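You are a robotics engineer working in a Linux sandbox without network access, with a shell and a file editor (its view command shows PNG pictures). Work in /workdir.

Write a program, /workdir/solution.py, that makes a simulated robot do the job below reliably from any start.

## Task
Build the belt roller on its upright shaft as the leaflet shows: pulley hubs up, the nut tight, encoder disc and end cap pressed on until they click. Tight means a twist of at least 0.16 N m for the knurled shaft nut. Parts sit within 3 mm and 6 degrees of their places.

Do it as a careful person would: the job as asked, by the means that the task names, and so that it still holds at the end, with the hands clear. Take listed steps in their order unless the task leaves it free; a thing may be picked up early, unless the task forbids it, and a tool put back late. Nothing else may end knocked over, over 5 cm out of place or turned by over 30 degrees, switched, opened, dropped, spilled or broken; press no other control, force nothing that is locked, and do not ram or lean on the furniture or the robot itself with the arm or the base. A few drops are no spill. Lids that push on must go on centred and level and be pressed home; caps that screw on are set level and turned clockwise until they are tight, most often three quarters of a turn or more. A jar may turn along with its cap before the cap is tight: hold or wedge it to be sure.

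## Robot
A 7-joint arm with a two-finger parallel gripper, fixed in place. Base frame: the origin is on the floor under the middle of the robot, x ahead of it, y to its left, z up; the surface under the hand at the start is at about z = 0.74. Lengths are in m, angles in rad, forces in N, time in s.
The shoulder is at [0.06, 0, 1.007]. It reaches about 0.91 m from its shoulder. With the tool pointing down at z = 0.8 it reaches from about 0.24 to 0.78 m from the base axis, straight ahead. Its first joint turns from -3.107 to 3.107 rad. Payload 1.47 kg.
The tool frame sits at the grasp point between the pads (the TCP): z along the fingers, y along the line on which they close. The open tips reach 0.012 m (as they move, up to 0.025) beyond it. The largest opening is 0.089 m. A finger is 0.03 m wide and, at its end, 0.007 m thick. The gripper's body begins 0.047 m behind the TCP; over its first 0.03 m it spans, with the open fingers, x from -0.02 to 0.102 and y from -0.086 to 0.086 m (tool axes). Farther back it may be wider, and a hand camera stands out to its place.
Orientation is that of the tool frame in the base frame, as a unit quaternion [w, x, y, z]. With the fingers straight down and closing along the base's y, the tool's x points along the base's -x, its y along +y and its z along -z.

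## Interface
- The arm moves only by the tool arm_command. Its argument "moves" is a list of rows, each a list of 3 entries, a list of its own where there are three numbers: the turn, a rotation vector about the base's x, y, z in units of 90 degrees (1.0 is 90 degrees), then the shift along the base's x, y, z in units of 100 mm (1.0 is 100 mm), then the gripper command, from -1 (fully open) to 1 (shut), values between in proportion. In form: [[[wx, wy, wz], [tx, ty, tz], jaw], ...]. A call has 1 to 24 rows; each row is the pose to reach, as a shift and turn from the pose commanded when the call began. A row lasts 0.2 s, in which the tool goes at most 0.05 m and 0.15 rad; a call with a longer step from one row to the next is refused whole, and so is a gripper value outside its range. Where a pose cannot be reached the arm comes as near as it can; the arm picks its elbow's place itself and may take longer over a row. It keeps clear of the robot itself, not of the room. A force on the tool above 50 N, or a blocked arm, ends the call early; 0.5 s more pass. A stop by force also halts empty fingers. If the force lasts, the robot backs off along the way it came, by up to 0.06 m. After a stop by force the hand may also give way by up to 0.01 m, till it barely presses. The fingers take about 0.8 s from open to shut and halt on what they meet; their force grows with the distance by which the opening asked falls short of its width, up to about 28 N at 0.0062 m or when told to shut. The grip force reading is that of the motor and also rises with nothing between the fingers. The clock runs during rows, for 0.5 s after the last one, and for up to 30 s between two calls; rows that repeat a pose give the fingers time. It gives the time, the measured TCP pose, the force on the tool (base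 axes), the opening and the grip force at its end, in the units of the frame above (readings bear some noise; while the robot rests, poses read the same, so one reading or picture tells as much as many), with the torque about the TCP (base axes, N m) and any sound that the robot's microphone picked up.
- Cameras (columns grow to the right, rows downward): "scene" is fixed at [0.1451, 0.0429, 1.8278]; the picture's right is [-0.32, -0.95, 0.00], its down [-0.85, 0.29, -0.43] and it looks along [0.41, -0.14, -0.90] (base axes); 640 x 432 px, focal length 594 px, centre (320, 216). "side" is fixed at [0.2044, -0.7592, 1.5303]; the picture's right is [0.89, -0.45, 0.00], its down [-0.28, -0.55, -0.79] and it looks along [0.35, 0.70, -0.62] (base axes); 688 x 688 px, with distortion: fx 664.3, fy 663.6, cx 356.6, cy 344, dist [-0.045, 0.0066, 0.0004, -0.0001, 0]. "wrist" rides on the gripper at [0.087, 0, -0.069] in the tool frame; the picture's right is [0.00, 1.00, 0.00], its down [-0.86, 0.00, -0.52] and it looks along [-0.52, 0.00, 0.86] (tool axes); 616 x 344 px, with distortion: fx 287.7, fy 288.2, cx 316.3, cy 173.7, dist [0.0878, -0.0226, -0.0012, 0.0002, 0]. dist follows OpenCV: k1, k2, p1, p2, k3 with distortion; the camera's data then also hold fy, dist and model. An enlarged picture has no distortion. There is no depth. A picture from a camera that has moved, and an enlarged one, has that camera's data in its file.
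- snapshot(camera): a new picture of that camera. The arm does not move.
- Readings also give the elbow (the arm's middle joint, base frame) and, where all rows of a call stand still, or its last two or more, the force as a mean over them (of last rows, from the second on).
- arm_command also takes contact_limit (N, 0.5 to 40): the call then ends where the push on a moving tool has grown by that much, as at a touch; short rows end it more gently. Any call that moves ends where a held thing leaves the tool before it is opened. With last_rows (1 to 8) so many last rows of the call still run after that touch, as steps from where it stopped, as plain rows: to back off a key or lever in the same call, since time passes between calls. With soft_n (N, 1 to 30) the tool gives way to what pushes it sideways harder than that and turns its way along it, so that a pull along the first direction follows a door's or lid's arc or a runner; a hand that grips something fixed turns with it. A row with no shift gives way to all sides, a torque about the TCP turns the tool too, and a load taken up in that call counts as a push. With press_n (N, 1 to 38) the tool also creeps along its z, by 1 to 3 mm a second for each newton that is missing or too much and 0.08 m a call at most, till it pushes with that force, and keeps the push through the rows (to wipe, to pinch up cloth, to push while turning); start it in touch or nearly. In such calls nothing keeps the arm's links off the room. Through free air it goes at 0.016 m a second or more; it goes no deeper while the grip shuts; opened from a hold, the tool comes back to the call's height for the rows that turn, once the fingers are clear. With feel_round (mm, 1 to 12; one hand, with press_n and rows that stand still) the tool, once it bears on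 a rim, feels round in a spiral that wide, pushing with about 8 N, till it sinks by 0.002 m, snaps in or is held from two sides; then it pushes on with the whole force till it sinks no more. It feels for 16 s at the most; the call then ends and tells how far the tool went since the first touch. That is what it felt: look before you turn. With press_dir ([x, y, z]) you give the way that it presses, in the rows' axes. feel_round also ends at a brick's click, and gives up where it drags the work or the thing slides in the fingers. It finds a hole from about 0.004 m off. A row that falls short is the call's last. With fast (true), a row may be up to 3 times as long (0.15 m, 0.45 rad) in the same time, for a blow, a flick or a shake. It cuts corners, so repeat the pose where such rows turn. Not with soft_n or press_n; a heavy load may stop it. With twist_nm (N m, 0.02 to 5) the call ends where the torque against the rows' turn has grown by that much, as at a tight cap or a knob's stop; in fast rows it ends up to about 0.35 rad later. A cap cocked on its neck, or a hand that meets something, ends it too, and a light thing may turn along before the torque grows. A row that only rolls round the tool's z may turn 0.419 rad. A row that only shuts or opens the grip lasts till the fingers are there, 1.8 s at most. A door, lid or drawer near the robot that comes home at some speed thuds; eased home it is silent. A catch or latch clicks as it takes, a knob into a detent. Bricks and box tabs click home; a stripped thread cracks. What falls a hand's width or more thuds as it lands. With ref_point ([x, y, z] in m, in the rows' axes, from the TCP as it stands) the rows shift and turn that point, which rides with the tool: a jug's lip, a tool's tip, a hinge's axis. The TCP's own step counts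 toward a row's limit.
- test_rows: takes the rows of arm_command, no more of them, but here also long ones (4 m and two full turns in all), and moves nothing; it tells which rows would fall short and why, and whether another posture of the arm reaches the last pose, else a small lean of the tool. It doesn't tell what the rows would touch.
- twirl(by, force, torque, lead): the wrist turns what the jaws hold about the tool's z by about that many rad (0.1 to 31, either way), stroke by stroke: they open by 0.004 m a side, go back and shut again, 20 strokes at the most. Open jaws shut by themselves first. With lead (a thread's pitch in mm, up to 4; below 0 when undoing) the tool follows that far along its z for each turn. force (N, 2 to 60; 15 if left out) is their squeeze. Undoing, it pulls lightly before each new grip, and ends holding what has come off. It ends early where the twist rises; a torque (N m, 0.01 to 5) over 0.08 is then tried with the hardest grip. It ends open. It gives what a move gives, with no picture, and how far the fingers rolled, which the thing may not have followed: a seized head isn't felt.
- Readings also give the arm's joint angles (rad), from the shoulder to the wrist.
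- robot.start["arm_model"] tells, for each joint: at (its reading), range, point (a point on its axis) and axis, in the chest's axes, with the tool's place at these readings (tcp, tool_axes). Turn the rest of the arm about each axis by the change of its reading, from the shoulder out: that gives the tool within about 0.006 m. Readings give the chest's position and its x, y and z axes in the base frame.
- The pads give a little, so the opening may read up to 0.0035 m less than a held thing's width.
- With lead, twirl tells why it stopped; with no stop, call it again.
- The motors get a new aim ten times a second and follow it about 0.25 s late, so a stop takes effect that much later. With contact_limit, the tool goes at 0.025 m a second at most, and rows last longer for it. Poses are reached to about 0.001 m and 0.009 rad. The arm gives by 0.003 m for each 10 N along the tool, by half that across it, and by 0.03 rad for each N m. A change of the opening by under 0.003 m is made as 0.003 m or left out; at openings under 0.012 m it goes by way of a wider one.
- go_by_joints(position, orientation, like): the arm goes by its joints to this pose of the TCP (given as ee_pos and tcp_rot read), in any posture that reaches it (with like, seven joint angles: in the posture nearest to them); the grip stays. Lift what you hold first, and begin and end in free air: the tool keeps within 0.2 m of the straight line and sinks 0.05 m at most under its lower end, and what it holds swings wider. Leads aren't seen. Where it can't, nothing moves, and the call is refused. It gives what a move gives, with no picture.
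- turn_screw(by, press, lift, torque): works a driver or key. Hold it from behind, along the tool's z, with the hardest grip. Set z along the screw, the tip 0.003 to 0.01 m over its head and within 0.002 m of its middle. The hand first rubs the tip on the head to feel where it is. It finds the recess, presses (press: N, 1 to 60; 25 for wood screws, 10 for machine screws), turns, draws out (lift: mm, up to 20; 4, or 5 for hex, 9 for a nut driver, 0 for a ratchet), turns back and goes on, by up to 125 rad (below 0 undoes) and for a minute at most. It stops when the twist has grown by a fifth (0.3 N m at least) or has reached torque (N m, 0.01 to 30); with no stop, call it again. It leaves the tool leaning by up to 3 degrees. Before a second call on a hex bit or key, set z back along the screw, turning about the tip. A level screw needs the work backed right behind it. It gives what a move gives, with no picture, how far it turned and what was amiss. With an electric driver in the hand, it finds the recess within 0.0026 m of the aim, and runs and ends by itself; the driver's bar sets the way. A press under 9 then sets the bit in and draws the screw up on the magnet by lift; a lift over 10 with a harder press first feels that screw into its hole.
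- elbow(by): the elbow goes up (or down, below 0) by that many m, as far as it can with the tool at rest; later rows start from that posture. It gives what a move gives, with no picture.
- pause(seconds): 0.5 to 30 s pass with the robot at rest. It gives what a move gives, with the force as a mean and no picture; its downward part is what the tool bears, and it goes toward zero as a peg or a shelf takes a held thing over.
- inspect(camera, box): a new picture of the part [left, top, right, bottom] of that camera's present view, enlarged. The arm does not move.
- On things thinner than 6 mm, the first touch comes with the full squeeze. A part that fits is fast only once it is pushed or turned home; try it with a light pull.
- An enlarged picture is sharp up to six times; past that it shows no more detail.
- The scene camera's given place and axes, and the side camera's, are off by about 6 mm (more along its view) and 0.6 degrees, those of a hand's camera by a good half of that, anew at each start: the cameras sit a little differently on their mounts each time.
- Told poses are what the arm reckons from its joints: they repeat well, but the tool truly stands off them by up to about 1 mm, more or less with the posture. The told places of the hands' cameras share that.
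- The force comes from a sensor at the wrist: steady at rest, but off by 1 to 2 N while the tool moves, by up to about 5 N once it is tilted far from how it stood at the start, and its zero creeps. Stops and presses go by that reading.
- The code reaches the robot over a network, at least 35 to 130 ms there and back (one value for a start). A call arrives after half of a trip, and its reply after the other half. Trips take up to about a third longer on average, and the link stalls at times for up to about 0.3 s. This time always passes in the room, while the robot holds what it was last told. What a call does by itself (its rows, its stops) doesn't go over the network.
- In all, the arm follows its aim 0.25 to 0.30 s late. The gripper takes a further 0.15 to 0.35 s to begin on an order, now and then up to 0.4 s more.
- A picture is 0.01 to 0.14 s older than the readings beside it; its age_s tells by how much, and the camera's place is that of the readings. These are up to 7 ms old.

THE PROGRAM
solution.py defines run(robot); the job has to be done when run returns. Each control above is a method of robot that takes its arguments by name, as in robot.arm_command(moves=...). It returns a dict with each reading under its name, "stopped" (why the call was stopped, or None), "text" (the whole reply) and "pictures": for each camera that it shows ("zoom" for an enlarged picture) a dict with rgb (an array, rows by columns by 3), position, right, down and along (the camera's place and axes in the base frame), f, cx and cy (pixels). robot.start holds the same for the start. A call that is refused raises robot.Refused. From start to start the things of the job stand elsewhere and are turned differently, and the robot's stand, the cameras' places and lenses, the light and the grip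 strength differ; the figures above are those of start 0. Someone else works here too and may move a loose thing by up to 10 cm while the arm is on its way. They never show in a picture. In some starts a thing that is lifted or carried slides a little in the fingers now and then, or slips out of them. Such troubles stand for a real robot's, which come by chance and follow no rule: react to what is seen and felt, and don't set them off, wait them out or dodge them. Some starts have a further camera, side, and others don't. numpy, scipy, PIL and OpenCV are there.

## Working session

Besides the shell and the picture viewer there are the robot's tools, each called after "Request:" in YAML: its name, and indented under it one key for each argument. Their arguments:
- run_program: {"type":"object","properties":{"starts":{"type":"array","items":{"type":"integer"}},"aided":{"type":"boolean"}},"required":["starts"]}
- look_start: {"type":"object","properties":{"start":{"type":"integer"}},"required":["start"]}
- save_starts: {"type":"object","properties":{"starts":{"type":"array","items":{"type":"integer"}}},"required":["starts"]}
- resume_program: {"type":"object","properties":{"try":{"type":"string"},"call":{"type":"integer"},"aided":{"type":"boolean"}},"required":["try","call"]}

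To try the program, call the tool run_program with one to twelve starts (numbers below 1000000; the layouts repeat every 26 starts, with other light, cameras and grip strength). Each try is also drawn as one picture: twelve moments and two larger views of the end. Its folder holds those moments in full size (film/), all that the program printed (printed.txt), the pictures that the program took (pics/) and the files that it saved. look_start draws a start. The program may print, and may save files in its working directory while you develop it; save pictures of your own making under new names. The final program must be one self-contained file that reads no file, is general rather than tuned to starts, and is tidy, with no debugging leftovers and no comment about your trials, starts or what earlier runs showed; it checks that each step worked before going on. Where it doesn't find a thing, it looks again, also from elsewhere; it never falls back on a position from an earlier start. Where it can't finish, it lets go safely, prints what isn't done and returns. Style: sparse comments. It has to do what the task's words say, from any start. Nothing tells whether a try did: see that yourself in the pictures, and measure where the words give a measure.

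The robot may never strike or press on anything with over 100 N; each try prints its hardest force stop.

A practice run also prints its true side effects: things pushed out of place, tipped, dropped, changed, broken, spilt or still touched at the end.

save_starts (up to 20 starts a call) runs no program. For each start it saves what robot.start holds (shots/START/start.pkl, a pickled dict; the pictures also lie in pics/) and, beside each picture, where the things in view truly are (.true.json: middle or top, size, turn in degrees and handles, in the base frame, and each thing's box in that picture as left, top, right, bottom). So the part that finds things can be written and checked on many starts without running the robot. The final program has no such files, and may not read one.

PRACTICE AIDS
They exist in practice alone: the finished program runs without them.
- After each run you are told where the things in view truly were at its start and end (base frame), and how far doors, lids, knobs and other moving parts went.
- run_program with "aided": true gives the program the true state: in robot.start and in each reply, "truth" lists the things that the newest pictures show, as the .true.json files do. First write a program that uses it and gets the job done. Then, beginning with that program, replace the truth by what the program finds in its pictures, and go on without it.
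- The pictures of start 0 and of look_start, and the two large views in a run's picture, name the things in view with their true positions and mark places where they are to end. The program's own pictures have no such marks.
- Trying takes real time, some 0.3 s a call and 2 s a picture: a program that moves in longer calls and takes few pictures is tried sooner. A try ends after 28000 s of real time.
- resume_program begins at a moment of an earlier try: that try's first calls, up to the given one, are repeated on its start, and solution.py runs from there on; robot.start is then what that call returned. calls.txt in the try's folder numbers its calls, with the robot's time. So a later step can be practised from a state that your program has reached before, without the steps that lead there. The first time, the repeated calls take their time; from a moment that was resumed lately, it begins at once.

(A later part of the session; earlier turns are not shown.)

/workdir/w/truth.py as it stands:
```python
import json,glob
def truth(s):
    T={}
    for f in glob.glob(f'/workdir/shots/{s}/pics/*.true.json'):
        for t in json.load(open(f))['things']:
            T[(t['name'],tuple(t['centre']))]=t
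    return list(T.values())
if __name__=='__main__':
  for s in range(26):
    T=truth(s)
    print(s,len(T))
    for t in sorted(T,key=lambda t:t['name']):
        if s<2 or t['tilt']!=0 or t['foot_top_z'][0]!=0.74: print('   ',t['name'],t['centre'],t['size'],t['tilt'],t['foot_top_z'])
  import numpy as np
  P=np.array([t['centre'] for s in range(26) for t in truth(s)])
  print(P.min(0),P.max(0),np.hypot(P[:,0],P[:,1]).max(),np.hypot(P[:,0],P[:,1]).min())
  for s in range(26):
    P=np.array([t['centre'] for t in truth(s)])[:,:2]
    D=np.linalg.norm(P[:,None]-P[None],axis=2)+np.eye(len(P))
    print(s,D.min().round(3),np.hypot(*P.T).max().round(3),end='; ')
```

Request:
run_program:
  starts: [156,157,158]

```text
start 156: the program ran to its end; ended at 4560 s after 2413 calls; force stops 0; side effects: none; picture: runs/045_start156/film.png
truly, at the start (base frame, m): ball bearing middle [0.472, -0.226, 0.744], turned -63.0 degrees; short spacer middle [0.518, 0.016, 0.745], turned 128.0 degrees; belt pulley middle [0.59, 0.228, 0.748], turned 149.0 degrees; belt pulley middle [0.446, -0.007, 0.748], turned -28.0 degrees; belt pulley middle [0.714, 0.053, 0.756], turned 46.0 degrees; long spacer middle [0.628, -0.422, 0.751], turned 159.0 degrees; belt pulley middle [0.564, 0.159, 0.748], turned -158.0 degrees; belt pulley middle [0.534, -0.124, 0.748], turned 177.0 degrees; belt pulley middle [0.397, 0.097, 0.748], turned -39.0 degrees; short spacer middle [0.733, -0.019, 0.745], turned 19.0 degrees; ball bearing middle [0.426, -0.104, 0.744], turned -44.0 degrees; knurled shaft nut middle [0.723, -0.129, 0.746], turned 4.0 degrees; encoder disc middle [0.515, 0.075, 0.746], turned -103.0 degrees; shaft end cap middle [0.571, 0.051, 0.747], turned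 -111.0 degrees
truly, at the end (base frame, m): ball bearing middle [0.394, 0.334, 0.754], turned -62.0 degrees; short spacer middle [0.769, -0.024, 0.745], turned 107.0 degrees; belt pulley middle [0.635, -0.055, 0.832], turned 116.0 degrees; belt pulley middle [0.499, -0.057, 0.757], turned -142.0 degrees; belt pulley middle [0.635, -0.055, 0.869], turned 137.0 degrees; long spacer middle [0.635, -0.055, 0.851], turned -145.0 degrees; belt pulley middle [0.635, -0.055, 0.885], turned 133.0 degrees; belt pulley middle [0.635, -0.055, 0.816], turned 79.0 degrees; belt pulley middle [0.635, -0.055, 0.8], turned -59.0 degrees; short spacer middle [0.635, -0.055, 0.787], turned -1.0 degrees; ball bearing middle [0.635, -0.055, 0.778], turned -34.0 degrees; knurled shaft nut middle [0.723, -0.129, 0.746], turned 4.0 degrees; encoder disc middle [0.512, 0.073, 0.746], turned -103.0 degrees; shaft end cap middle [0.571, 0.057, 0.747], turned -106.0 degrees
Trying again: dropped bearing
Trying again: dropped short spacer
Trying again: dropped pulley
Trying again: dropped pulley
Trying again: dropped pulley
Trying again: dropped long spacer
Trying again: dropped pulley
Trying again: the pulley is not where it was seen
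Trying again: no pulley is in sight that the fingers can get at
Trying again: no pulley is in sight that the fingers can get at
Trying again: no pulley is in sight that the fingers can get at
Trying again: no pulley is in sight that the fingers can get at
Trying again: no pulley is in sight that the fingers can get at
Trying again: no pulley is in sight that the fingers can get at
Trying again: no pulley is in sight that the fingers can get at
Trying again: no pulley is in sight that the fingers can get at
Traceback (most recent call last):
  File "solution.py", line 1667, in build
    try: _build(s)
         ~~~~~~^^^
  File "solution.py", line 1585, in build
    self.add(kind)
    ~~~~~~~~^^^^^^
  File "solution.py", line 1578, in add
    raise Trouble(f"the {kind.name} is not on the shaft")
<run_path>.Trouble: the pulley is not on the shaft

Stopped: the pulley is not on the shaft.
Not done: pulley, short spacer, bearing, nut, encoder disc, end cap

start 157: the program ran to its end; ended at 3623 s after 1942 calls; force stops 0; side effects: none; picture: runs/045_start157/film.png
truly, at the start (base frame, m): ball bearing middle [0.621, -0.017, 0.744], turned 19.0 degrees; short spacer middle [0.764, -0.089, 0.745], turned 128.0 degrees; belt pulley middle [0.6, -0.123, 0.748], turned -14.0 degrees; belt pulley middle [0.564, -0.038, 0.748], turned 113.0 degrees; belt pulley middle [0.532, -0.1, 0.748], turned -86.0 degrees; long spacer middle [0.662, -0.396, 0.751], turned -91.0 degrees; belt pulley middle [0.571, 0.25, 0.748], turned 145.0 degrees; belt pulley middle [0.802, 0.135, 0.748], turned -21.0 degrees; belt pulley middle [0.709, 0.064, 0.756], turned 78.0 degrees; short spacer middle [0.573, -0.196, 0.745], turned -60.0 degrees; ball bearing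 middle [0.729, -0.455, 0.744], turned -135.0 degrees; knurled shaft nut middle [0.679, -0.146, 0.746], turned -177.0 degrees; encoder disc middle [0.747, -0.017, 0.746], turned -137.0 degrees; shaft end cap middle [0.544, -0.269, 0.747], turned -16.0 degrees
truly, at the end (base frame, m): ball bearing middle [0.621, -0.017, 0.744], turned 19.0 degrees; short spacer middle [0.764, -0.089, 0.745], turned 128.0 degrees; belt pulley middle [0.685, -0.055, 0.816], turned -20.0 degrees; belt pulley middle [0.685, -0.055, 0.8], turned 97.0 degrees; belt pulley middle [0.685, -0.056, 0.87], turned -169.0 degrees; long spacer middle [0.685, -0.056, 0.851], turned -115.0 degrees; belt pulley middle [0.48, -0.02, 0.757], turned 132.0 degrees; belt pulley middle [0.516, -0.079, 0.757], turned 130.0 degrees; belt pulley middle [0.685, -0.055, 0.832], turned 64.0 degrees; short spacer middle [0.685, -0.055, 0.787], turned 7.0 degrees; ball bearing middle [0.685, -0.055, 0.778], turned -69.0 degrees; knurled shaft nut middle [0.679, -0.146, 0.746], turned -177.0 degrees; encoder disc middle [0.747, -0.017, 0.746], turned -137.0 degrees; shaft end cap middle [0.544, -0.269, 0.747], turned -16.0 degrees
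Trying again: dropped bearing
Trying again: dropped short spacer
Trying again: dropped pulley
Trying again: dropped pulley
Trying again: stopped in row 4: the held thing left the tool; the commanded pose is now the measured one
Trying again: dropped pulley
Trying again: dropped long spacer
Trying again: the fingers did not shut on the pulley as planned
Trying again: the pulley is not where it was seen
Trying again: the pulley is not where it was seen
Trying again: no pulley is in sight that the fingers can get at
Trying again: no pulley is in sight that the fingers can get at
Trying again: no pulley is in sight that the fingers can get at
Trying again: no pulley is in sight that the fingers can get at
Trying again: no pulley is in sight that the fingers can get at
Trying again: no pulley is in sight that the fingers can get at
Traceback (most recent call last):
  File "solution.py", line 1667, in build
    try: _build(s)
         ~~~~~~^^^
  File "solution.py", line 1585, in build
    self.add(kind)
    ~~~~~~~~^^^^^^
  File "solution.py", line 1578, in add
    raise Trouble(f"the {kind.name} is not on the shaft")
<run_path>.Trouble: the pulley is not on the shaft

Stopped: the pulley is not on the shaft.
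Not done: pulley, pulley, short spacer, bearing, nut, encoder disc, end cap

start 158: the program ran to its end; ended at 2741 s after 1578 calls; force stops 0; side effects: none; picture: runs/045_start158/film.png
truly, at the start (base frame, m): ball bearing middle [0.728, 0.065, 0.744], turned 12.0 degrees; short spacer middle [0.606, 0.021, 0.749], turned 178.0 degrees; belt pulley middle [0.406, 0.263, 0.748], turned -48.0 degrees; belt pulley middle [0.648, 0.162, 0.755], turned 37.0 degrees; belt pulley middle [0.508, 0.171, 0.748], turned 120.0 degrees; long spacer middle [0.453, 0.027, 0.751], turned 160.0 degrees; belt pulley middle [0.68, 0.218, 0.756], turned -98.0 degrees; belt pulley middle [0.533, 0.488, 0.748], turned 77.0 degrees; belt pulley middle [0.575, 0.218, 0.756], turned 98.0 degrees; short spacer middle [0.656, -0.184, 0.753], turned -16.0 degrees; ball bearing middle [0.61, -0.132, 0.752], turned 131.0 degrees; knurled shaft nut middle [0.457, -0.037, 0.746], turned 20.0 degrees; encoder disc middle [0.525, 0.016, 0.746], turned 58.0 degrees; shaft end cap middle [0.517, 0.228, 0.747], turned -126.0 degrees
truly, at the end (base frame, m): ball bearing middle [0.635, 0.095, 0.778], turned -111.0 degrees; short spacer middle [0.762, -0.017, 0.75], turned -2.0 degrees; belt pulley middle [0.707, 0.07, 0.748], turned 179.0 degrees; belt pulley middle [0.648, 0.162, 0.755], turned 37.0 degrees; belt pulley middle [0.511, 0.173, 0.748], turned 120.0 degrees; long spacer middle [0.453, 0.027, 0.751], turned 160.0 degrees; belt pulley middle [0.635, 0.095, 0.8], turned -90.0 degrees; belt pulley middle [0.677, 0.18, 0.748], turned -133.0 degrees; belt pulley middle [0.575, 0.237, 0.756], turned 104.0 degrees; short spacer middle [0.635, 0.095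, 0.787], turned -78.0 degrees; ball bearing middle [0.628, -0.007, 0.75], turned -175.0 degrees; knurled shaft nut middle [0.457, -0.037, 0.746], turned 20.0 degrees; encoder disc middle [0.534, 0.07, 0.746], turned 54.0 degrees; shaft end cap middle [0.517, 0.228, 0.747], turned -126.0 degrees; spacer board middle [0.656, -0.109, 0.747], turned -93.0 degrees
Trying again: dropped bearing
Trying again: dropped short spacer
Trying again: the fingers did not shut on the pulley as planned
Trying again: the fingers did not shut on the pulley as planned
Trying again: dropped pulley
Trying again: the fingers did not shut on the pulley as planned
Trying again: the fingers did not shut on the pulley as planned
Trying again: the fingers did not shut on the pulley as planned
Trying again: dropped pulley
Trying again: the fingers did not shut on the pulley as planned
Trying again: the fingers did not shut on the pulley as planned
Trying again: the fingers did not shut on the pulley as planned
Trying again: the fingers did not shut on the pulley as planned
Trying again: the fingers did not shut on the pulley as planned
Trying again: the fingers did not shut on the pulley as planned
Trying again: the fingers did not shut on the pulley as planned
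Traceback (most recent call last):
  File "solution.py", line 1667, in build
    try: _build(s)
         ~~~~~~^^^
  File "solution.py", line 1585, in build
    self.add(kind)
    ~~~~~~~~^^^^^^
  File "solution.py", line 1578, in add
    raise Trouble(f"the {kind.name} is not on the shaft")
<run_path>.Trouble: the pulley is not on the shaft

Stopped: the pulley is not on the shaft.
Not done: pulley, pulley, long spacer, pulley, pulley, pulley, short spacer, bearing, nut, encoder disc, end cap
```

```bash
cd /workdir; ls runs | tail -4; N=70 python w/tr.py 156 | cut -c1-210
```

```text
044_start167
045_start156
045_start157
045_start158
== 045_start156 layout 0
   114 bearing {} [0.643 0.0411 0.9887] [-10.6 -90.6] F [0. 0.9 0.9] open 0.0325 heard: thud
   115 bearing DROP bearing [0.6454 0.0352 0.9632]
   115 TROUBLE in thread dropped bearing
   220 parts 13 of 14 []
   285 short spacer {} [ 0.6869 -0.0265 1.0209] [-53.5 -23.5] F [0.1 1.1 0.8] open 0.0229 heard: thud
   286 short spacer DROP short spacer [ 0.6887 -0.0313 0.995 ]
   286 TROUBLE in thread dropped short spacer
   417 parts 12 of 13 [('encoder disc', [0.512, 0.073, 0.746], 0.35, 0)]
   479 pulley {} [ 0.5773 -0.0039 0.9772] [ 54.9 -55.1] F [ 0.5 1.6 -0. ] open 0.0249 heard: thud
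   480 pulley DROP pulley [ 0.5797 -0.0011 0.9453]
   480 TROUBLE in thread dropped pulley
   515 study pulley [0.56 0.0372 0.7503] moved [ 0.3 -0.2 -0.4] score 0.57 tilt 164
   580 study pulley [0.5602 0.037 0.7503] moved [ 0.5 -0. -0.2] score 0.58 tilt 164
   646 study pulley [0.5601 0.037 0.7503] moved [ 0.3 0.2 -0.3] score 0.57 tilt 164
   676 parts 11 of 12 [('end cap', [0.571, 0.056, 0.748], 0.47, 173), ('encoder disc', [0.512, 0.072, 0.746], 0.35, 0), ('short spacer', [0.768, -0.026, 0.745], 0.34, 0), ('pulley', [0.56, 0.037, 0.75], 
   734 pulley {} [ 0.6969 -0.0922 0.919 ] [-62.1 33.9] F [-0.2 0.9 -0.4] open 0.0255 heard: thud
   735 pulley DROP pulley [ 0.6982 -0.0888 0.8875]
   735 TROUBLE in thread dropped pulley
   771 study pulley [0.5601 0.0372 0.7503] moved [-0.2 0.5 -0. ] score 0.57 tilt 164
   797 study pulley [ 0.6808 -0.0823 0.7556] moved [-0. 0.4 0.1] score 0.38 tilt 33
   834 study pulley [0.5602 0.0373 0.7503] moved [-0.1 0.4 0. ] score 0.58 tilt 164
   861 study pulley [ 0.6809 -0.0822 0.7556] moved [-0.1 0.4 0. ] score 0.39 tilt 33
   898 study pulley [0.5601 0.037 0.7503] moved [-0.3 0.1 0. ] score 0.58 tilt 164
   924 study pulley [ 0.6809 -0.0823 0.7556] moved [-0.1 0.3 0. ] score 0.38 tilt 33
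   924 parts 10 of 11 [('encoder disc', [0.512, 0.072, 0.746], 0.36, 0), ('pulley', [0.56, 0.037, 0.75], 0.58, 164), ('pulley', [0.681, -0.082, 0.756], 0.38, 33)]
   986 pulley {} [ 0.6607 -0.1313 0.9012] [-25.5 75.9] F [-0.4 0.6 0.7] open 0.0244 heard: thud
   987 pulley DROP pulley [ 0.6612 -0.131 0.8739]
   987 TROUBLE in thread dropped pulley
   1023 study pulley [0.5601 0.0372 0.7503] moved [0.2 0.5 0.1] score 0.57 tilt 164
   1036 study pulley [ 0.6597 -0.1299 0.753 ] moved [-0.6 0.5 0.1] score 0.55 tilt 20
   1042 study pulley [ 0.6806 -0.0822 0.7556] moved [-0.5 0.4 0.2] score 0.40 tilt 33
   1077 study pulley [0.5602 0.037 0.7503] moved [0.4 0.4 0.1] score 0.57 tilt 164
   1089 study pulley [ 0.66 -0.1299 0.753 ] moved [-0.3 0.2 0. ] score 0.56 tilt 20
   1095 study pulley [ 0.6806 -0.0821 0.7556] moved [-0.4 0.3 0.1] score 0.39 tilt 33
   1130 study pulley [0.5602 0.037 0.7503] moved [ 0.6 -0.2 -0.3] score 0.57 tilt 164
   1143 study pulley [ 0.6601 -0.1301 0.753 ] moved [-0.2 0.1 0. ] score 0.56 tilt 20
   1149 study pulley [ 0.6807 -0.082 0.7556] moved [-0.3 0.4 0.1] score 0.39 tilt 33
   1149 parts 9 of 10 [('encoder disc', [0.513, 0.072, 0.746], 0.36, 0), ('pulley', [0.56, 0.037, 0.75], 0.57, 164), ('pulley', [0.681, -0.082, 0.756], 0.39, 33)]
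   1216 long spacer {} [ 0.5819 -0.0586 0.9154] [54.1 3.2] F [-0.4 0.7 0.8] open 0.0249 heard: thud
   1217 long spacer DROP long spacer [ 0.5811 -0.0588 0.8862]
   1217 TROUBLE in thread dropped long spacer
   1322 parts 8 of 9 [('pulley', [0.56, 0.037, 0.75], 0.61, 163), ('pulley', [0.681, -0.083, 0.755], 0.39, 32), ('end cap', [0.571, 0.057, 0.747], 0.44, 180)]
   1361 study pulley [ 0.6598 -0.1299 0.753 ] moved [-0.2 0.3 0.1] score 0.56 tilt 20
   1399 study pulley [ 0.6807 -0.0822 0.7556] moved [-0. 0.3 0.2] score 0.38 tilt 33
   1418 pulley {} [ 0.5484 -0.0227 0.9956] [ 87.6 -33.6] F [0.2 1.3 0.4] open 0.0249 heard: thud
   1419 pulley DROP pulley [ 0.5474 -0.021 0.9649]
   1419 TROUBLE in thread dropped pulley
   1454 study pulley [0.5602 0.0372 0.7503] moved [ 0.4 -0.2 -0.8] score 0.58 tilt 164
   1460 study pulley [0.5836 0.0006 0.7491] moved [0.8 1.2 0.1] score 0.56 tilt 172
   1494 study pulley [0.5603 0.0372 0.7503] moved [-0.1 0.4 0.1] score 0.57 tilt 164
   1500 study pulley [0.5836 0.0005 0.7492] moved [-0.5 0.6 -0.3] score 0.60 tilt 172
   1535 study pulley [0.5602 0.0373 0.7503] moved [-0.2 0.3 0. ] score 0.57 tilt 164
   1540 study pulley [0.5837 0.0008 0.7491] moved [-0.4 1. -0.4] score 0.60 tilt 172
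   1540 parts 6 of 7 [('encoder disc', [0.512, 0.072, 0.746], 0.35, 0), ('pulley', [0.56, 0.037, 0.75], 0.57, 164), ('pulley', [0.584, 0.001, 0.749], 0.6, 172)]
   1546 study pulley [0.5604 0.0372 0.7503] moved [ 0.2 -0.1 -0. ] score 0.57 tilt 164
   1586 study pulley [0.5837 0.0006 0.7491] moved [-0. -0.2 -0. ] score 0.60 tilt 172
   1598 pulley NOWAY [ 0.5183 -0.0409 0.796 ] [ 0.5 0.9 0. 1.8 1.8 -1.1 -0.3]
   1604 pulley {'contact_limit': 3} [ 0.5137 -0.0738 0.7704] [135.7 0.1] F [-0.6 -0.1 -0.9] open 0.0331 row 11: TOUCH
   1606 pulley set down pulley [ 0.4996 -0.0555 0.7562]
   1613 TROUBLE in choose the pulley is not where it was seen
   1712 parts 4 of 6 []
   1712 TROUBLE in choose no pulley is in sight that the fingers can get at
   1799 parts 4 of 6 []
   1799 TROUBLE in choose no pulley is in sight that the fingers can get at
   1893 parts 4 of 6 []
   1893 TROUBLE in choose no pulley is in sight that the fingers can get at
   1980 parts 4 of 6 [('short spacer', [0.769, -0.025, 0.745], 0.36, 0)]
   1980 TROUBLE in choose no pulley is in sight that the fingers can get at
   2065 parts 4 of 6 []
   2065 TROUBLE in choose no pulley is in sight that the fingers can get at
   ... 7 more
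   {'ready': 56, 'touch': 2, 'study': 0.38, 'sight': 0.34, 'hand': 0.26, 'plain': 13, 'end': '2413 4560s cpu 2321'}
```

```bash
cd /workdir; cat src/c_vision.py; sed -n 1,40p src/d_shapes.py; sed -n 68,128p src/d_shapes.py
```

```text
class Camera:
    """The wrist camera. Its error on the mount is a shift and a turn in its own axes."""

    def __init__(self, arm):
        self.arm = arm
        self.lens = arm.robot.snapshot(camera="wrist")["pictures"]["wrist"]
        self.place = arm.rot.T @ (self.lens["position"] - arm.p)
        self.axes = np.array([self.lens[k] for k in ("right", "down", "along")]) @ arm.rot
        self.error = np.zeros(6)

    def window(self, box):
        arm = self.arm
        picture = arm.robot.inspect(camera="wrist", box=[int(b) for b in box])["pictures"]["zoom"]
        return View(dict(picture, position=arm.p + arm.rot @ self.place), self)

    def look(self, target, half):
        """An enlarged picture that shows at least half a width around the target."""
        lens, (rows, columns) = self.lens, self.lens["rgb"].shape[:2]
        ray = self.axes @ (self.arm.rot.T @ (target - self.arm.p) - self.place) - self.error[:3]
        flat = ray[:2] / ray[2]
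        middle = [lens["cx"], lens["cy"]] + lens["f"] * flat * (1 + lens["dist"][0] * flat @ flat)
        size = np.clip(half * lens["f"] / ray[2], rows / 12, rows / 2 - 1) * np.array([columns / rows, 1])
        middle = np.clip(middle, size, [columns, rows] - size)
        return self.window(np.r_[middle - size, middle + size])


class View:
    def __init__(self, picture, camera):
        self.rgb, self.camera = picture["rgb"], camera
        self.f, self.middle = picture["f"], np.array([picture["cx"], picture["cy"]]) - 0.5
        self.told_origin = np.array(picture["position"])
        self.told_axes = np.array([picture[k] for k in ("right", "down", "along")])
        self.fields = {}

    def pose(self, error=None):
        error = self.camera.error if error is None else error
        return self.told_origin + error[:3] @ self.told_axes, turn(error[3:]) @ self.told_axes

    @property
    def origin(self):
        return self.pose()[0]

    def project(self, points, error=None):
        origin, axes = self.pose(error)
        rays = (points - origin) @ axes.T
        return self.middle + self.f * rays[..., :2] / np.maximum(rays[..., 2:], 1e-3)

    def on_plane(self, pixel, height):
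        origin, axes = self.pose()
        ray = np.r_[(np.array(pixel) - self.middle) / self.f, 1] @ axes
        return origin + ray * (height - origin[2]) / ray[2]

    def scale(self, point):
        return self.f / np.linalg.norm(point - self.origin)

    def shows(self, points, border=0.0):
        pixels = self.project(points)
        return np.all((pixels >= border) & (pixels <= np.array(self.rgb.shape[1::-1]) - 1 - border), axis=-1)

    def field(self, blur):
        if not self.fields:
            self.fields[0] = edge_field(self.rgb)
        if blur not in self.fields:
            self.fields[blur] = cv2.GaussianBlur(self.fields[0], (0, 0), blur) * np.float32(np.hypot(1, blur / 1.5))
        return self.fields[blur]


def sample(image, pixels):
    return cv2.remap(image, pixels.astype(np.float32, copy=False), None, cv2.INTER_LINEAR)


def tint(rgb):
    """Red and blue against green, as logarithms, so that shade and exposure drop out."""
    level = np.log(cv2.GaussianBlur(rgb.astype(np.float32), (0, 0), 1) + 4)
    return level[..., ::2] - level[..., 1:2]


def edge_field(rgb):
    """Strength of crisp edges (0 to 1, whatever the contrast) times the cosine and sine of twice their angle."""
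    image = cv2.GaussianBlur(np.sqrt(rgb.astype(np.float32) + 6), (0, 0), 0.8)
    gx, gy = cv2.Scharr(image, -1, 1, 0) / 32, cv2.Scharr(image, -1, 0, 1) / 32
    xx, xy, yy = (gx * gx).mean(2), (gx * gy).mean(2), (gy * gy).mean(2)
    strength = np.sqrt(xx + yy + 1e-9)
    ridge = cv2.morphologyEx(strength, cv2.MORPH_TOPHAT, np.ones((11, 11)))
    floor = max(3 * np.median(strength), 0.06)
    weight = (ridge / strength) ** 2 / (cv2.dilate(ridge, np.ones((5, 5))) ** 2 + floor ** 2)
    return np.dstack([xx - yy, 2 * xy]) * weight[..., None]


def ring(radius, height, spacing=0.002):
    angles = np.linspace(0, 2 * np.pi, max(int(2 * np.pi * radius / spacing), 12), endpoint=False)
    c, s = np.cos(angles), np.sin(angles)
    return np.c_[radius * c, radius * s, np.full_like(c, height)], np.c_[-s, c, 0 * c]


def line(a, b, spacing=0.002):
    a, b = np.array(a, float), np.array(b, float)
    count = max(int(np.linalg.norm(b - a) / spacing), 1)
    return a + np.outer((np.arange(count) + 0.5) / count, b - a), np.tile(unit(b - a), (count, 1))


def joined(pieces):
    return tuple(np.concatenate(column) for column in zip(*pieces))


class Turned:
    """A solid of revolution about z, from its section and the circles that show on it (radius, height in mm)."""

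    def __init__(self, section, circles, centre):
        self.section = (np.array(section, float) - [0, centre]) * MM
        self.circles = (np.array(circles, float) - [0, centre]) * MM
        self.low = self.section[:, 1].min()
        cells = np.round((self.section - [0, self.low]) * 1e4).astype(np.int32)
        solid = cv2.fillPoly(np.zeros(cells.max(0)[::-1] + 2, np.uint8), [cells], 1)
        self.solid = cv2.erode(solid, np.ones((5, 5)), borderType=cv2.BORDER_REPLICATE) > 0
        self.solid[:3] = False
        self.rings = joined(ring(r, z) for r, z in self.circles)
        self.walls = [(a[0], a[1], b[1]) for a, b in zip(self.section, self.section[1:])
                      if a[0] == b[0] and b[1] - a[1] > 1.5 * MM]

    def unhidden(self, points, eye):
        steps = points[:, None] + unit(eye - points)[:, None] * np.arange(0.5, 30, 0.8)[:, None] * MM
        row = np.clip(((steps[..., 2] - self.low) * 1e4).astype(int), 0, self.solid.shape[0] - 1)
        column = np.minimum((np.hypot(steps[..., 0], steps[..., 1]) * 1e4).astype(int), self.solid.shape[1] - 1)
        return ~self.solid[row, column].any(1)

    def edges(self, eye):
        pieces = [self.rings]
        for radius, low, high in self.walls:
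            aside = np.arccos(min(radius / max(np.hypot(eye[0], eye[1]), 1e-6), 1))
            for sign in (-1, 1):
                foot = radius * heading(np.arctan2(eye[1], eye[0]) + sign * aside)
                pieces.append(line(foot + low * UP, foot + high * UP))
        points, tangents = joined(pieces)
        keep = self.unhidden(points, eye)
        return points[keep], tangents[keep]


class Drawn:
    """A flat-lying thing whose edges show from above."""

    def __init__(self, pieces):
        self.all_edges = joined(pieces)

    def edges(self, eye):
        return self.all_edges


def corners(x, y, half_x, half_y, height):
    return np.array([[1, 1, 1], [-1, 1, 1], [-1, -1, 1], [1, -1, 1]]) * [half_x, half_y, height] + [x, y, 0]


def sides(outline):
    return [line(a, b, 0.004) for a, b in zip(outline, np.roll(outline, 1, 0))]


def edge_terms(shape, p, rot, view):
    """Pixels of the shape's edges, their doubled angles (all slants weighing alike), their motion and normals."""
    origin, axes = view.pose()
    points, tangents = shape.edges(rot.T @ (origin - p))
    arms = points @ rot.T
    rays = (p + arms - origin) @ axes.T
    flat = rays[:, :2] / rays[:, 2:]
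    pixels = view.middle + view.f * flat
    by_shift = (axes[:2] - flat[:, :, None] * axes[2]) * (view.f / rays[:, 2])[:, None, None]
    along = np.einsum("nij,nj->ni", by_shift, tangents @ rot.T)
    normals = unit(along[:, ::-1] * [1, -1] + 1e-9)
    doubled = np.c_[normals[:, 0] ** 2 - normals[:, 1] ** 2, 2 * normals[:, 0] * normals[:, 1]]
    slant = (np.arctan2(doubled[:, 1], doubled[:, 0]) * 3 / np.pi + 6).astype(int) % 6
    weights = 1 / (np.bincount(slant)[slant] + len(slant) / 24)
    doubled *= (weights / weights.mean())[:, None]
    motion = np.concatenate([by_shift, np.cross(arms[:, None], by_shift)], axis=2)
    keep = np.all((pixels > 1) & (pixels < np.array(view.rgb.shape[1::-1]) - 2), axis=1)
    return pixels[keep], doubled[keep], motion[keep], normals[keep]


def edge_score(shape, p, rot, views, blur=0):
    total = count = 0
    for view in views:
        pixels, doubled, _, _ = edge_terms(shape, p, rot, view)
        if len(pixels):
            total += np.sum(sample(view.field(blur), pixels[None])[0] * doubled)
            count += len(pixels)
    return total / max(count, 30)


def fit(shape, p, rot, views, freedom, blurs):
    """Moves a shape onto the edges in the views. Rows of freedom are the largest steps (shift, turn) to try."""
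    noise = np.random.default_rng(0)
    for blur in blurs:
        terms = [(view, *edge_terms(shape, p, rot, view)) for view in views]
        terms = [term for term in terms if len(term[1])]
        if not terms:
            break
        across = np.concatenate([np.einsum("ni,nij->nj", term[4], term[3]) for term in terms]) @ freedom.T
        stiffness = across.T @ across / len(across) / max(blur, 0.5) ** 2 + np.eye(len(freedom))
        spread = np.linalg.inv(np.linalg.cholesky(stiffness)) @ freedom
        best = np.zeros(6)
        for size in (0.8, 0.5, 0.25):
            draws = noise.normal(size=(30, len(freedom))) @ spread * size
            trials = best + np.vstack([np.zeros(6), draws, -draws])
            scores = 0
            for view, pixels, doubled, motion, _ in terms:
                moved = pixels + (trials @ motion.reshape(-1, 6).T).reshape(len(trials), -1, 2)
                scores = scores + sample(view.field(blur), moved).reshape(len(trials), -1) @ doubled.ravel()
            best = np.average(trials[np.argsort(-scores)[:5]], axis=0, weights=[5, 4, 3, 2, 1])
        p, rot = p + best[:3], turn(best[3:]) @ rot
    return p, rot, edge_score(shape, p, rot, views)


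def seek(shape, p, rot, view, reach):
    """Slides a shape across the line of sight to where its edges fit best: that place and its score."""
    pixels, doubled, _, _ = edge_terms(shape, p, rot, view)
    if not len(pixels):
        return p, 0.0
    step = reach * view.scale(p) / 12
    shifts = np.dstack(np.mgrid[-12:13, -12:13]).reshape(-1, 2) * step
    grid = pixels[::2].astype(np.float32) + shifts[:, None].astype(np.float32)
    responses = sample(view.field(max(round(step), 1)), grid).reshape(len(shifts), -1)
    scores = responses @ doubled[::2].ravel().astype(np.float32) / max(len(pixels) / 2, 15)
    origin, axes = view.pose()
    return p + shifts[scores.argmax()] @ axes[:2] * ((p - origin) @ axes[2]) / view.f, scores.max()


def leeway(shifts=(), turns=()):
    return np.array([np.r_[s, 0, 0, 0] for s in shifts] + [np.r_[0, 0, 0, t] for t in turns])


@dataclass(eq=False)
class Kind:
    """A kind of part, with its origin at half height. Bands are the walls that can be gripped: radius, from, to."""
    name: str
    colour: str
    radius: float
    height: float
    shape: Turned
    bands: np.ndarray
    two_faced: bool


def part_kind(name, colour, section, circles, bands, two_faced=False):
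    radius, height = np.max(section, axis=0)
    if two_faced:
        circles = circles + [(r, height - z) for r, z in circles]
    return Kind(name, colour, radius * MM, height * MM, Turned(section, circles, height / 2),
                (np.array(bands) - [0, height / 2, height / 2]) * MM, two_faced)


def sleeve(name, colour, radius, height, circles=()):
    section = [(7, 0), (radius - 0.4, 0), (radius, 0.4), (radius, height - 0.4), (radius - 0.4, height), (7, height),
               (6.3, height - 0.7), (6.3, 0.7)]
    circles = [(6.3, 0.7), (7, 0), (radius - 0.4, 0), (radius, 0.4), *circles]
    return part_kind(name, colour, section, circles, [(radius, 0.5, height - 0.5)], True)


BEARING = sleeve("bearing", "red", 14, 8, [(8.8, 0), (12, 0)])
SHORT = sleeve("short spacer", "dark", 9.5, 10)
LONG = sleeve("long spacer", "blue", 10.5, 22)
NUT = part_kind(
    "nut", "yellow",
    [(7, 0), (8.6, 0), (9, 0.4), (9, 3), (14.5, 3), (15, 3.5), (15, 12.4), (14.5, 13), (7.1, 13), (6.3, 12.2),
     (6.3, 0.7)],
    [(6.3, 0.7), (7, 0), (8.6, 0), (9, 3), (14.5, 3), (15, 3.4), (15, 12.4), (14.5, 13), (7.1, 13), (6.3, 12.2),
     (6.3, 2.2)],
    [(15, 3.5, 12.4)])
PULLEY = part_kind(
        self.solids = [(corners(0, 0, *self.half, self.top), 0.0)]
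        self.solids += [(corners(*np.array(block) * MM), 0.0) for block in blocks]
        outlines, rings = [side for outline, _ in self.solids[:2] for side in sides(outline)], []
        for x, y, radius, height in np.array(studs) * MM:
            self.solids.append((np.array([[x, y, height]]), radius))
            points, tangents = ring(radius, height)
            rings.append((points + [x, y, 0], tangents))
        self.shape, self.studs = Drawn(outlines + rings), Drawn(rings)


PLATE = Fixture((40, 60), 10, [(x, y, r, z) for x in (-27, 27) for y in (-47, 47)
                               for r, z in ((5.85, 10.8), (4.4, 13.1), (2, 16))] + [(0, 0, 9, 33.8)],
                [(0, 0, 18, 26, 28), (-21, -17, 4, 5, 24)])
BOARDS = [Fixture((75, half), 8, [(x, y, 5, 14) for x in (-22, 40) for y in (-step, 0, step)],
                  label=(-66, 0, 6, 46, 8)) for half, step in ((100, 64), (95, 60))]


@dataclass(eq=False)
class Thing:
    kind: object
    p: np.ndarray
    rot: np.ndarray
    score: float = 0.0

    @property
    def axis(self):
        return self.rot[:, 2]

    def placed(self, points):
        return self.p + points @ self.rot.T

    def lowest(self):
        points = self.placed(self.kind.shape.rings[0])
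        return points[points[:, 2].argmin()]


def poses_of(kind, spot, level):
    """Ways in which a part may rest near a spot: upright, leaning, on its side and upside down."""
    tilts = [(0, 1), (15, 8), (30, 12), (46, 16)] + [(90, 24)] * (kind is not DISC)
    tilts += [(140, 12), (160, 8), (180, 1)] * (not kind.two_faced)
    for tilt, count in tilts:
        for k in range(count // 2 if tilt == 90 and kind.two_faced else count):
            rot = turn(heading(2 * np.pi * k / count) * np.radians(tilt))
            yield Thing(kind, np.r_[spot[:2], level - (kind.shape.rings[0] @ rot[2]).min()], rot)


def refit(part, view, shift, tilt):
    blurs = [round(blur * MM * view.scale(part.p)) for blur in (0.7, 0.5, 0.3, 0.15, 0, 0)]
    freedom = leeway(shift * np.eye(3), tilt * part.rot.T[:2])
    return Thing(part.kind, *fit(part.kind.shape, part.p, part.rot, [view], freedom, blurs))


def triangulated(fits, views):
    """Joins fits made in single views; the arm's reckoning differs a little from one to the next."""
    trust = [max(one.score, 0.01) ** 2 for one in fits]
    rays = [unit(one.p - view.origin) for one, view in zip(fits, views)]
    across = [np.eye(3) - 0.98 * np.outer(ray, ray) for ray in rays]
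    p = np.linalg.solve(np.average(across, 0, trust), np.average([a @ one.p for a, one in zip(across, fits)], 0, trust))
    misses = [np.linalg.norm(a @ (one.p - p)) for a, one in zip(across, fits)]
    score = np.mean([one.score * np.exp(-(miss / 0.004) ** 2) for one, miss in zip(fits, misses)])
    return Thing(fits[0].kind, p, frame_on(unit(np.average([one.axis for one in fits], 0, trust))), score)
```

```bash
cd /workdir; cat w/dry.py w/dev.py; ls -la runs/045_start15*/log.pkl; free -g; df -h . | tail -1; du -sh runs
```

```text
exec(open('w/dev.py').read())
import os
np.set_printoptions(legacy='1.25')
NAMES={'ball bearing':BEARING,'short spacer':SHORT,'long spacer':LONG,'belt pulley':PULLEY,'knurled shaft nut':NUT,'encoder disc':DISC,'shaft end cap':CAP}
KN={k.name:k for k in ORDER}
START=pickle.load(open('shots/0/start.pkl','rb'))
class FakeArm:
    def __init__(s):
        s.model=Kinematics(START); s.p,s.rot=READY; s.q=s.model.solve(*READY); s.opening=s.width=FULL_OPENING; s.path=[]
    def move(s,p,rot=None,**k):
        rot=s.rot if rot is None else rot; sp=turn_between(s.rot,rot)
        for f in np.linspace(0,1,12)[1:]:
            q=s.model.solve(s.p+f*(p-s.p),turn(f*sp)@s.rot,s.q)
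            if q is not None: s.q=q
        s.p,s.rot=p,rot; s.path.append(p)
    def jaws(s,w): s.width=s.opening=w
class FakeCam(Cam0):
    def __init__(s,e=None):
        Cam0.__init__(s,e); w=START['pictures']['wrist']; R=Rotation.from_quat(np.roll(START['tcp_rot'],-1)).as_matrix()
        s.place=R.T@(np.array(w['position'])-START['ee_pos']); s.axes=np.array([w[k] for k in ('right','down','along')])@R
    def look(s,*a): return None
def load(path,cls=None):
    d=pickle.load(open(path+'/log.pkl','rb'))
    s=(cls or Scout).__new__(cls or Scout); s.camera=FakeCam(); s.bench=b=Bench(); b.level=d['level']; s.arm=FakeArm()
    V=[View(p,s.camera) for p in d['survey']]; b.find_fixtures(V)
    s.adjust([[View(p,s.camera) for p in q] for q in d['pairs']]); b.find_fixtures(V)
    return s,b,V,d
def layout(path): return int(path.split('start')[1])%26
import pickle,glob,json,time,sys
sys.path.insert(0,'/workdir/w')
for f in sorted(glob.glob('/workdir/src/[a-y]_*.py')): exec(compile(open(f).read(),f,'exec'))
from truth import truth
np.set_printoptions(precision=4,suppress=True,linewidth=170)
class Cam0:
    def __init__(s,e=None): s.error=np.zeros(6) if e is None else np.array(e)
def draw(view,items,z=3,box=None,gamma=0.6):
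    im=view.rgb; x0=y0=0
    if box is not None:
        x0,y0,x1,y1=[int(b) for b in box]
        im=cv2.getRectSubPix(im,(x1-x0,y1-y0),((x0+x1-1)/2,(y0+y1-1)/2))
    im=(255*(im/255.)**gamma).astype(np.uint8)
    im=cv2.resize(im,None,fx=z,fy=z,interpolation=cv2.INTER_CUBIC)
    for shape,p,rot in items:
        for u,v in edge_terms(shape,p,rot,view)[0]:
            cv2.circle(im,(int(((u-x0+0.5)*z-0.5)*16),int(((v-y0+0.5)*z-0.5)*16)),14,(255,0,255),-1,cv2.LINE_AA,4)
    return im
def crop(view,shape,p,rot,half=0.024,size=400):
    u,v=view.project(p); h=int(half*view.scale(p))+1
    im=draw(view,[(shape,p,rot)],size/(2*h),[int(u)-h,int(v)-h,int(u)+h,int(v)+h])
    return cv2.resize(im,(size,size))
def sheet(ims,cols,out='/workdir/w/a.png'):
    ims=list(ims)
    while len(ims)%cols: ims.append(np.zeros_like(ims[0]))
    cv2.imwrite(out,np.vstack([np.hstack(ims[i:i+cols]) for i in range(0,len(ims),cols)])[...,::-1])
-rw-r--r-- 1 agent agent 527174628 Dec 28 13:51 runs/045_start156/log.pkl
-rw-r--r-- 1 agent agent 404982835 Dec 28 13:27 runs/045_start157/log.pkl
-rw-r--r-- 1 agent agent 296225839 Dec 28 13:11 runs/045_start158/log.pkl
               total        used        free      shared  buff/cache   available
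Mem:               3           0           3           0           0           3
Swap:              0           0           0
/dev/vda        252G  9.4G   72G  12% /
7.9G	runs
```

```bash
cd /workdir; N=200 python w/tr.py 158 | grep -v "study.*tilt\|DROP\|heard: thud" | cut -c1-210 | head -40; grep -A4 -E "study pulley" runs/045_start158/trace.txt | grep -B4 "did not shut" | cut -c1-150 | head -60
```

```text
== 045_start158 layout 2
   91 parts 14 of 14 [('pulley', [0.646, 0.162, 0.758], 0.43, 29), ('short spacer', [0.605, 0.021, 0.752], 0.41, 90)]
   110 TROUBLE in thread dropped bearing
   153 parts 14 of 14 [('pulley', [0.646, 0.162, 0.758], 0.42, 28), ('encoder disc', [0.533, 0.07, 0.749], 0.35, 0), ('short spacer', [0.605, 0.02, 0.753], 0.4, 89), ('bearing', [0.628, -0.007, 0.753], 0
   166 bearing sight 0.61 [-0.7 -2.1 0. ]
   228 TROUBLE in thread dropped short spacer
   268 parts 13 of 13 [('bearing', [0.627, -0.007, 0.753], 0.4, 27), ('pulley', [0.646, 0.161, 0.758], 0.37, 30), ('short spacer', [0.398, -0.026, 0.752], 0.44, 90), ('short spacer', [0.761, -0.017, 0.75
   277 short spacer sight 0.46 [ 1.9 -3. 0. ]
   301 short spacer {} [0.6206 0.1132 0.9603] [ 0.3 -0.7] F [-3.5 -0.9 8.5] open 0.0175
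   302 short spacer {} [0.6206 0.1132 0.9601] [ 0.4 -0.6] F [-4. -0.3 9.7] open 0.0175
   353 pulley {} [0.5702 0.2102 0.7894] F [-0.2 0. 0.9] open 0.0 row 1: the held thing left the tool; the commanded pose is
   354 TROUBLE in pick the fingers did not shut on the pulley as planned
   432 parts 12 of 12 [('pulley', [0.647, 0.161, 0.758], 0.41, 30), ('short spacer', [0.761, -0.017, 0.752], 0.38, 90)]
   447 TROUBLE in pick the fingers did not shut on the pulley as planned
   523 parts 12 of 12 [('bearing', [0.627, -0.007, 0.753], 0.43, 27), ('pulley', [0.647, 0.161, 0.758], 0.41, 30), ('short spacer', [0.761, -0.017, 0.752], 0.39, 90)]
   546 TROUBLE in thread dropped pulley
   621 parts 12 of 12 [('encoder disc', [0.533, 0.07, 0.749], 0.35, 0), ('bearing', [0.627, -0.007, 0.753], 0.39, 29), ('pulley', [0.647, 0.161, 0.758], 0.42, 30), ('short spacer', [0.761, -0.017, 0.752]
   637 TROUBLE in pick the fingers did not shut on the pulley as planned
   703 parts 12 of 12 [('short spacer', [0.76, -0.017, 0.752], 0.4, 90), ('pulley', [0.647, 0.161, 0.758], 0.41, 30)]
   716 pulley sight 0.54 [-1.3 1.1 0. ]
   757 TROUBLE in pick the fingers did not shut on the pulley as planned
   821 parts 11 of 11 [('bearing', [0.627, -0.007, 0.753], 0.43, 27), ('short spacer', [0.76, -0.017, 0.752], 0.41, 90), ('pulley', [0.647, 0.161, 0.758], 0.43, 30)]
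   837 TROUBLE in pick the fingers did not shut on the pulley as planned
   901 parts 11 of 11 [('short spacer', [0.76, -0.017, 0.752], 0.41, 90), ('pulley', [0.647, 0.161, 0.758], 0.42, 30)]
   910 pulley sight 0.48 [ 0.5 -1.4 0. ]
   922 TROUBLE in thread dropped pulley
   986 parts 11 of 11 [('bearing', [0.628, -0.007, 0.753], 0.41, 27), ('encoder disc', [0.533, 0.07, 0.749], 0.35, 0), ('short spacer', [0.761, -0.017, 0.752], 0.41, 90), ('pulley', [0.646, 0.161, 0.758]
   1008 TROUBLE in pick the fingers did not shut on the pulley as planned
   1079 parts 11 of 11 [('pulley', [0.647, 0.161, 0.758], 0.42, 30), ('short spacer', [0.761, -0.017, 0.752], 0.4, 90)]
   1090 pulley sight 0.50 [ 0.8 -1.7 0. ]
   1094 TROUBLE in pick the fingers did not shut on the pulley as planned
   1157 parts 11 of 11 [('bearing', [0.627, -0.007, 0.753], 0.41, 27), ('encoder disc', [0.533, 0.07, 0.749], 0.35, 0), ('short spacer', [0.76, -0.017, 0.752], 0.42, 90), ('pulley', [0.647, 0.161, 0.758]
   1170 pulley sight 0.57 [0. 1.6 0. ]
   1175 TROUBLE in pick the fingers did not shut on the pulley as planned
   1238 parts 11 of 11 [('bearing', [0.627, -0.007, 0.753], 0.43, 29), ('short spacer', [0.761, -0.017, 0.752], 0.41, 90), ('pulley', [0.647, 0.161, 0.758], 0.42, 30)]
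   1252 pulley sight 0.56 [-0.1 -1.6 0. ]
   1258 TROUBLE in pick the fingers did not shut on the pulley as planned
   1332 parts 11 of 11 [('bearing', [0.627, -0.007, 0.753], 0.46, 27), ('pulley', [0.647, 0.162, 0.758], 0.42, 30), ('short spacer', [0.761, -0.017, 0.752], 0.41, 90)]
   1343 pulley sight 0.41 [-1.6 0.8 0. ]
   1346 pulley {} [0.5419 0.2381 0.7847] F [-0. 0.6 -0.3] open 0.0 row 1: the held thing left the tool; the commanded pose is
[343 561s] study pulley [0.5743 0.2181 0.759 ] moved [ 0.5 -0.7  0. ] score 0.54 tilt 0
[347 568s]   sight 0.53 [-0.3 -1.1  0. ]
[351 572s]   settled [ 0.5 -0.1 -0.3]
[353 574s]     arm_command {} [0.5702 0.2102 0.7894] F [-0.2  0.   0.9] open 0.0 stopped in row 1: the held thing left the tool; the commanded pose is
[354 577s] TROUBLE in pick the fingers did not shut on the pulley as planned
--
[432 710s] parts 12 of 12 [('pulley', [0.647, 0.161, 0.758], 0.41, 30), ('short spacer', [0.761, -0.017, 0.752], 0.38, 90)]
[439 722s] study pulley [0.5069 0.1703 0.751 ] moved [-0.1 -0.2  0. ] score 0.62 tilt 0
[443 729s]   sight 0.55 [-0.1 -0.9  0. ]
[444 730s]   settled [ 0.5  0.  -0.3]
[447 735s] TROUBLE in pick the fingers did not shut on the pulley as planned
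--
[621 1038s] parts 12 of 12 [('encoder disc', [0.533, 0.07, 0.749], 0.35, 0), ('bearing', [0.627, -0.007, 0.753], 0.39, 29), ('pulley', [0.647, 0.161, 
[628 1053s] study pulley [0.6796 0.2178 0.759 ] moved [-0.2  0.1  0. ] score 0.54 tilt 0
[633 1062s]   sight 0.54 [-0.9  0.9  0. ]
[634 1064s]   settled [-0.3  0.1  0. ]
[637 1069s] TROUBLE in pick the fingers did not shut on the pulley as planned
--
--
[749 1263s] study pulley [0.5081 0.1712 0.751 ] moved [ 0.1 -0.3  0. ] score 0.62 tilt 0
[753 1270s]   sight 0.57 [-1.   1.1  0. ]
[754 1271s]   settled [0.  0.2 1. ]
[757 1277s] TROUBLE in pick the fingers did not shut on the pulley as planned
--
[821 1390s] parts 11 of 11 [('bearing', [0.627, -0.007, 0.753], 0.43, 27), ('short spacer', [0.76, -0.017, 0.752], 0.41, 90), ('pulley', [0.647, 0.161
[827 1402s] study pulley [0.4049 0.2626 0.751 ] moved [-0.1 -0.2  0. ] score 0.61 tilt 0
[831 1410s]   sight 0.57 [-1.   0.8  0. ]
[834 1413s]   settled [ 0.1 -0.4  0.7]
[837 1418s] TROUBLE in pick the fingers did not shut on the pulley as planned
--
[989 1698s] ready [-0.  -0.6  0.   2.3  0.   1.1 -0. ]
[996 1707s] study pulley [0.7054 0.0683 0.751 ] moved [ 0.1 -0.2  0. ] score 0.59 tilt 0
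[1001 1715s]   sight 0.59 [-0.7 -1.2  0. ]
[1005 1720s]   settled [ 0.7 -0.5 -0.4]
[1008 1725s] TROUBLE in pick the fingers did not shut on the pulley as planned
--
[1079 1852s] parts 11 of 11 [('pulley', [0.647, 0.161, 0.758], 0.42, 30), ('short spacer', [0.761, -0.017, 0.752], 0.4, 90)]
[1086 1866s] study pulley [0.5097 0.1723 0.751 ] moved [-0.2 -0.   0. ] score 0.62 tilt 0
[1090 1874s]   sight 0.50 [ 0.8 -1.7  0. ]
[1091 1875s]   settled [-0.1 -0.   0.5]
[1094 1880s] TROUBLE in pick the fingers did not shut on the pulley as planned
--
[1160 2004s] ready [ 0.  -0.6 -0.   2.3  0.   1.1 -0. ]
[1166 2011s] study pulley [0.5095 0.1727 0.751 ] moved [-0.1 -0.4  0. ] score 0.61 tilt 0
[1170 2018s]   sight 0.57 [0.  1.6 0. ]
[1172 2021s]   settled [-0.4 -0.2 -0.2]
[1175 2026s] TROUBLE in pick the fingers did not shut on the pulley as planned
--
[1241 2149s] ready [-0.  -0.6  0.   2.3 -0.   1.1 -0. ]
[1248 2157s] study pulley [0.7071 0.0697 0.751 ] moved [-0.2 -0.1  0. ] score 0.57 tilt 0
[1252 2165s]   sight 0.56 [-0.1 -1.6  0. ]
[1255 2169s]   settled [-0.4 -0.2 -0.1]
[1258 2174s] TROUBLE in pick the fingers did not shut on the pulley as planned
--
[1339 2321s] study pulley [0.556  0.2355 0.7556] moved [-0.3 -0.2 -0. ] score 0.42 tilt 17
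[1343 2328s]   sight 0.41 [-1.6  0.8  0. ]
[1344 2329s]   settled [-0.1 -0.1  0.4]
[1346 2331s]     arm_command {} [0.5419 0.2381 0.7847] F [-0.   0.6 -0.3] open 0.0 stopped in row 1: the held thing left the tool; the commanded pose 
[1347 2334s] TROUBLE in pick the fingers did not shut on the pulley as planned
--
```

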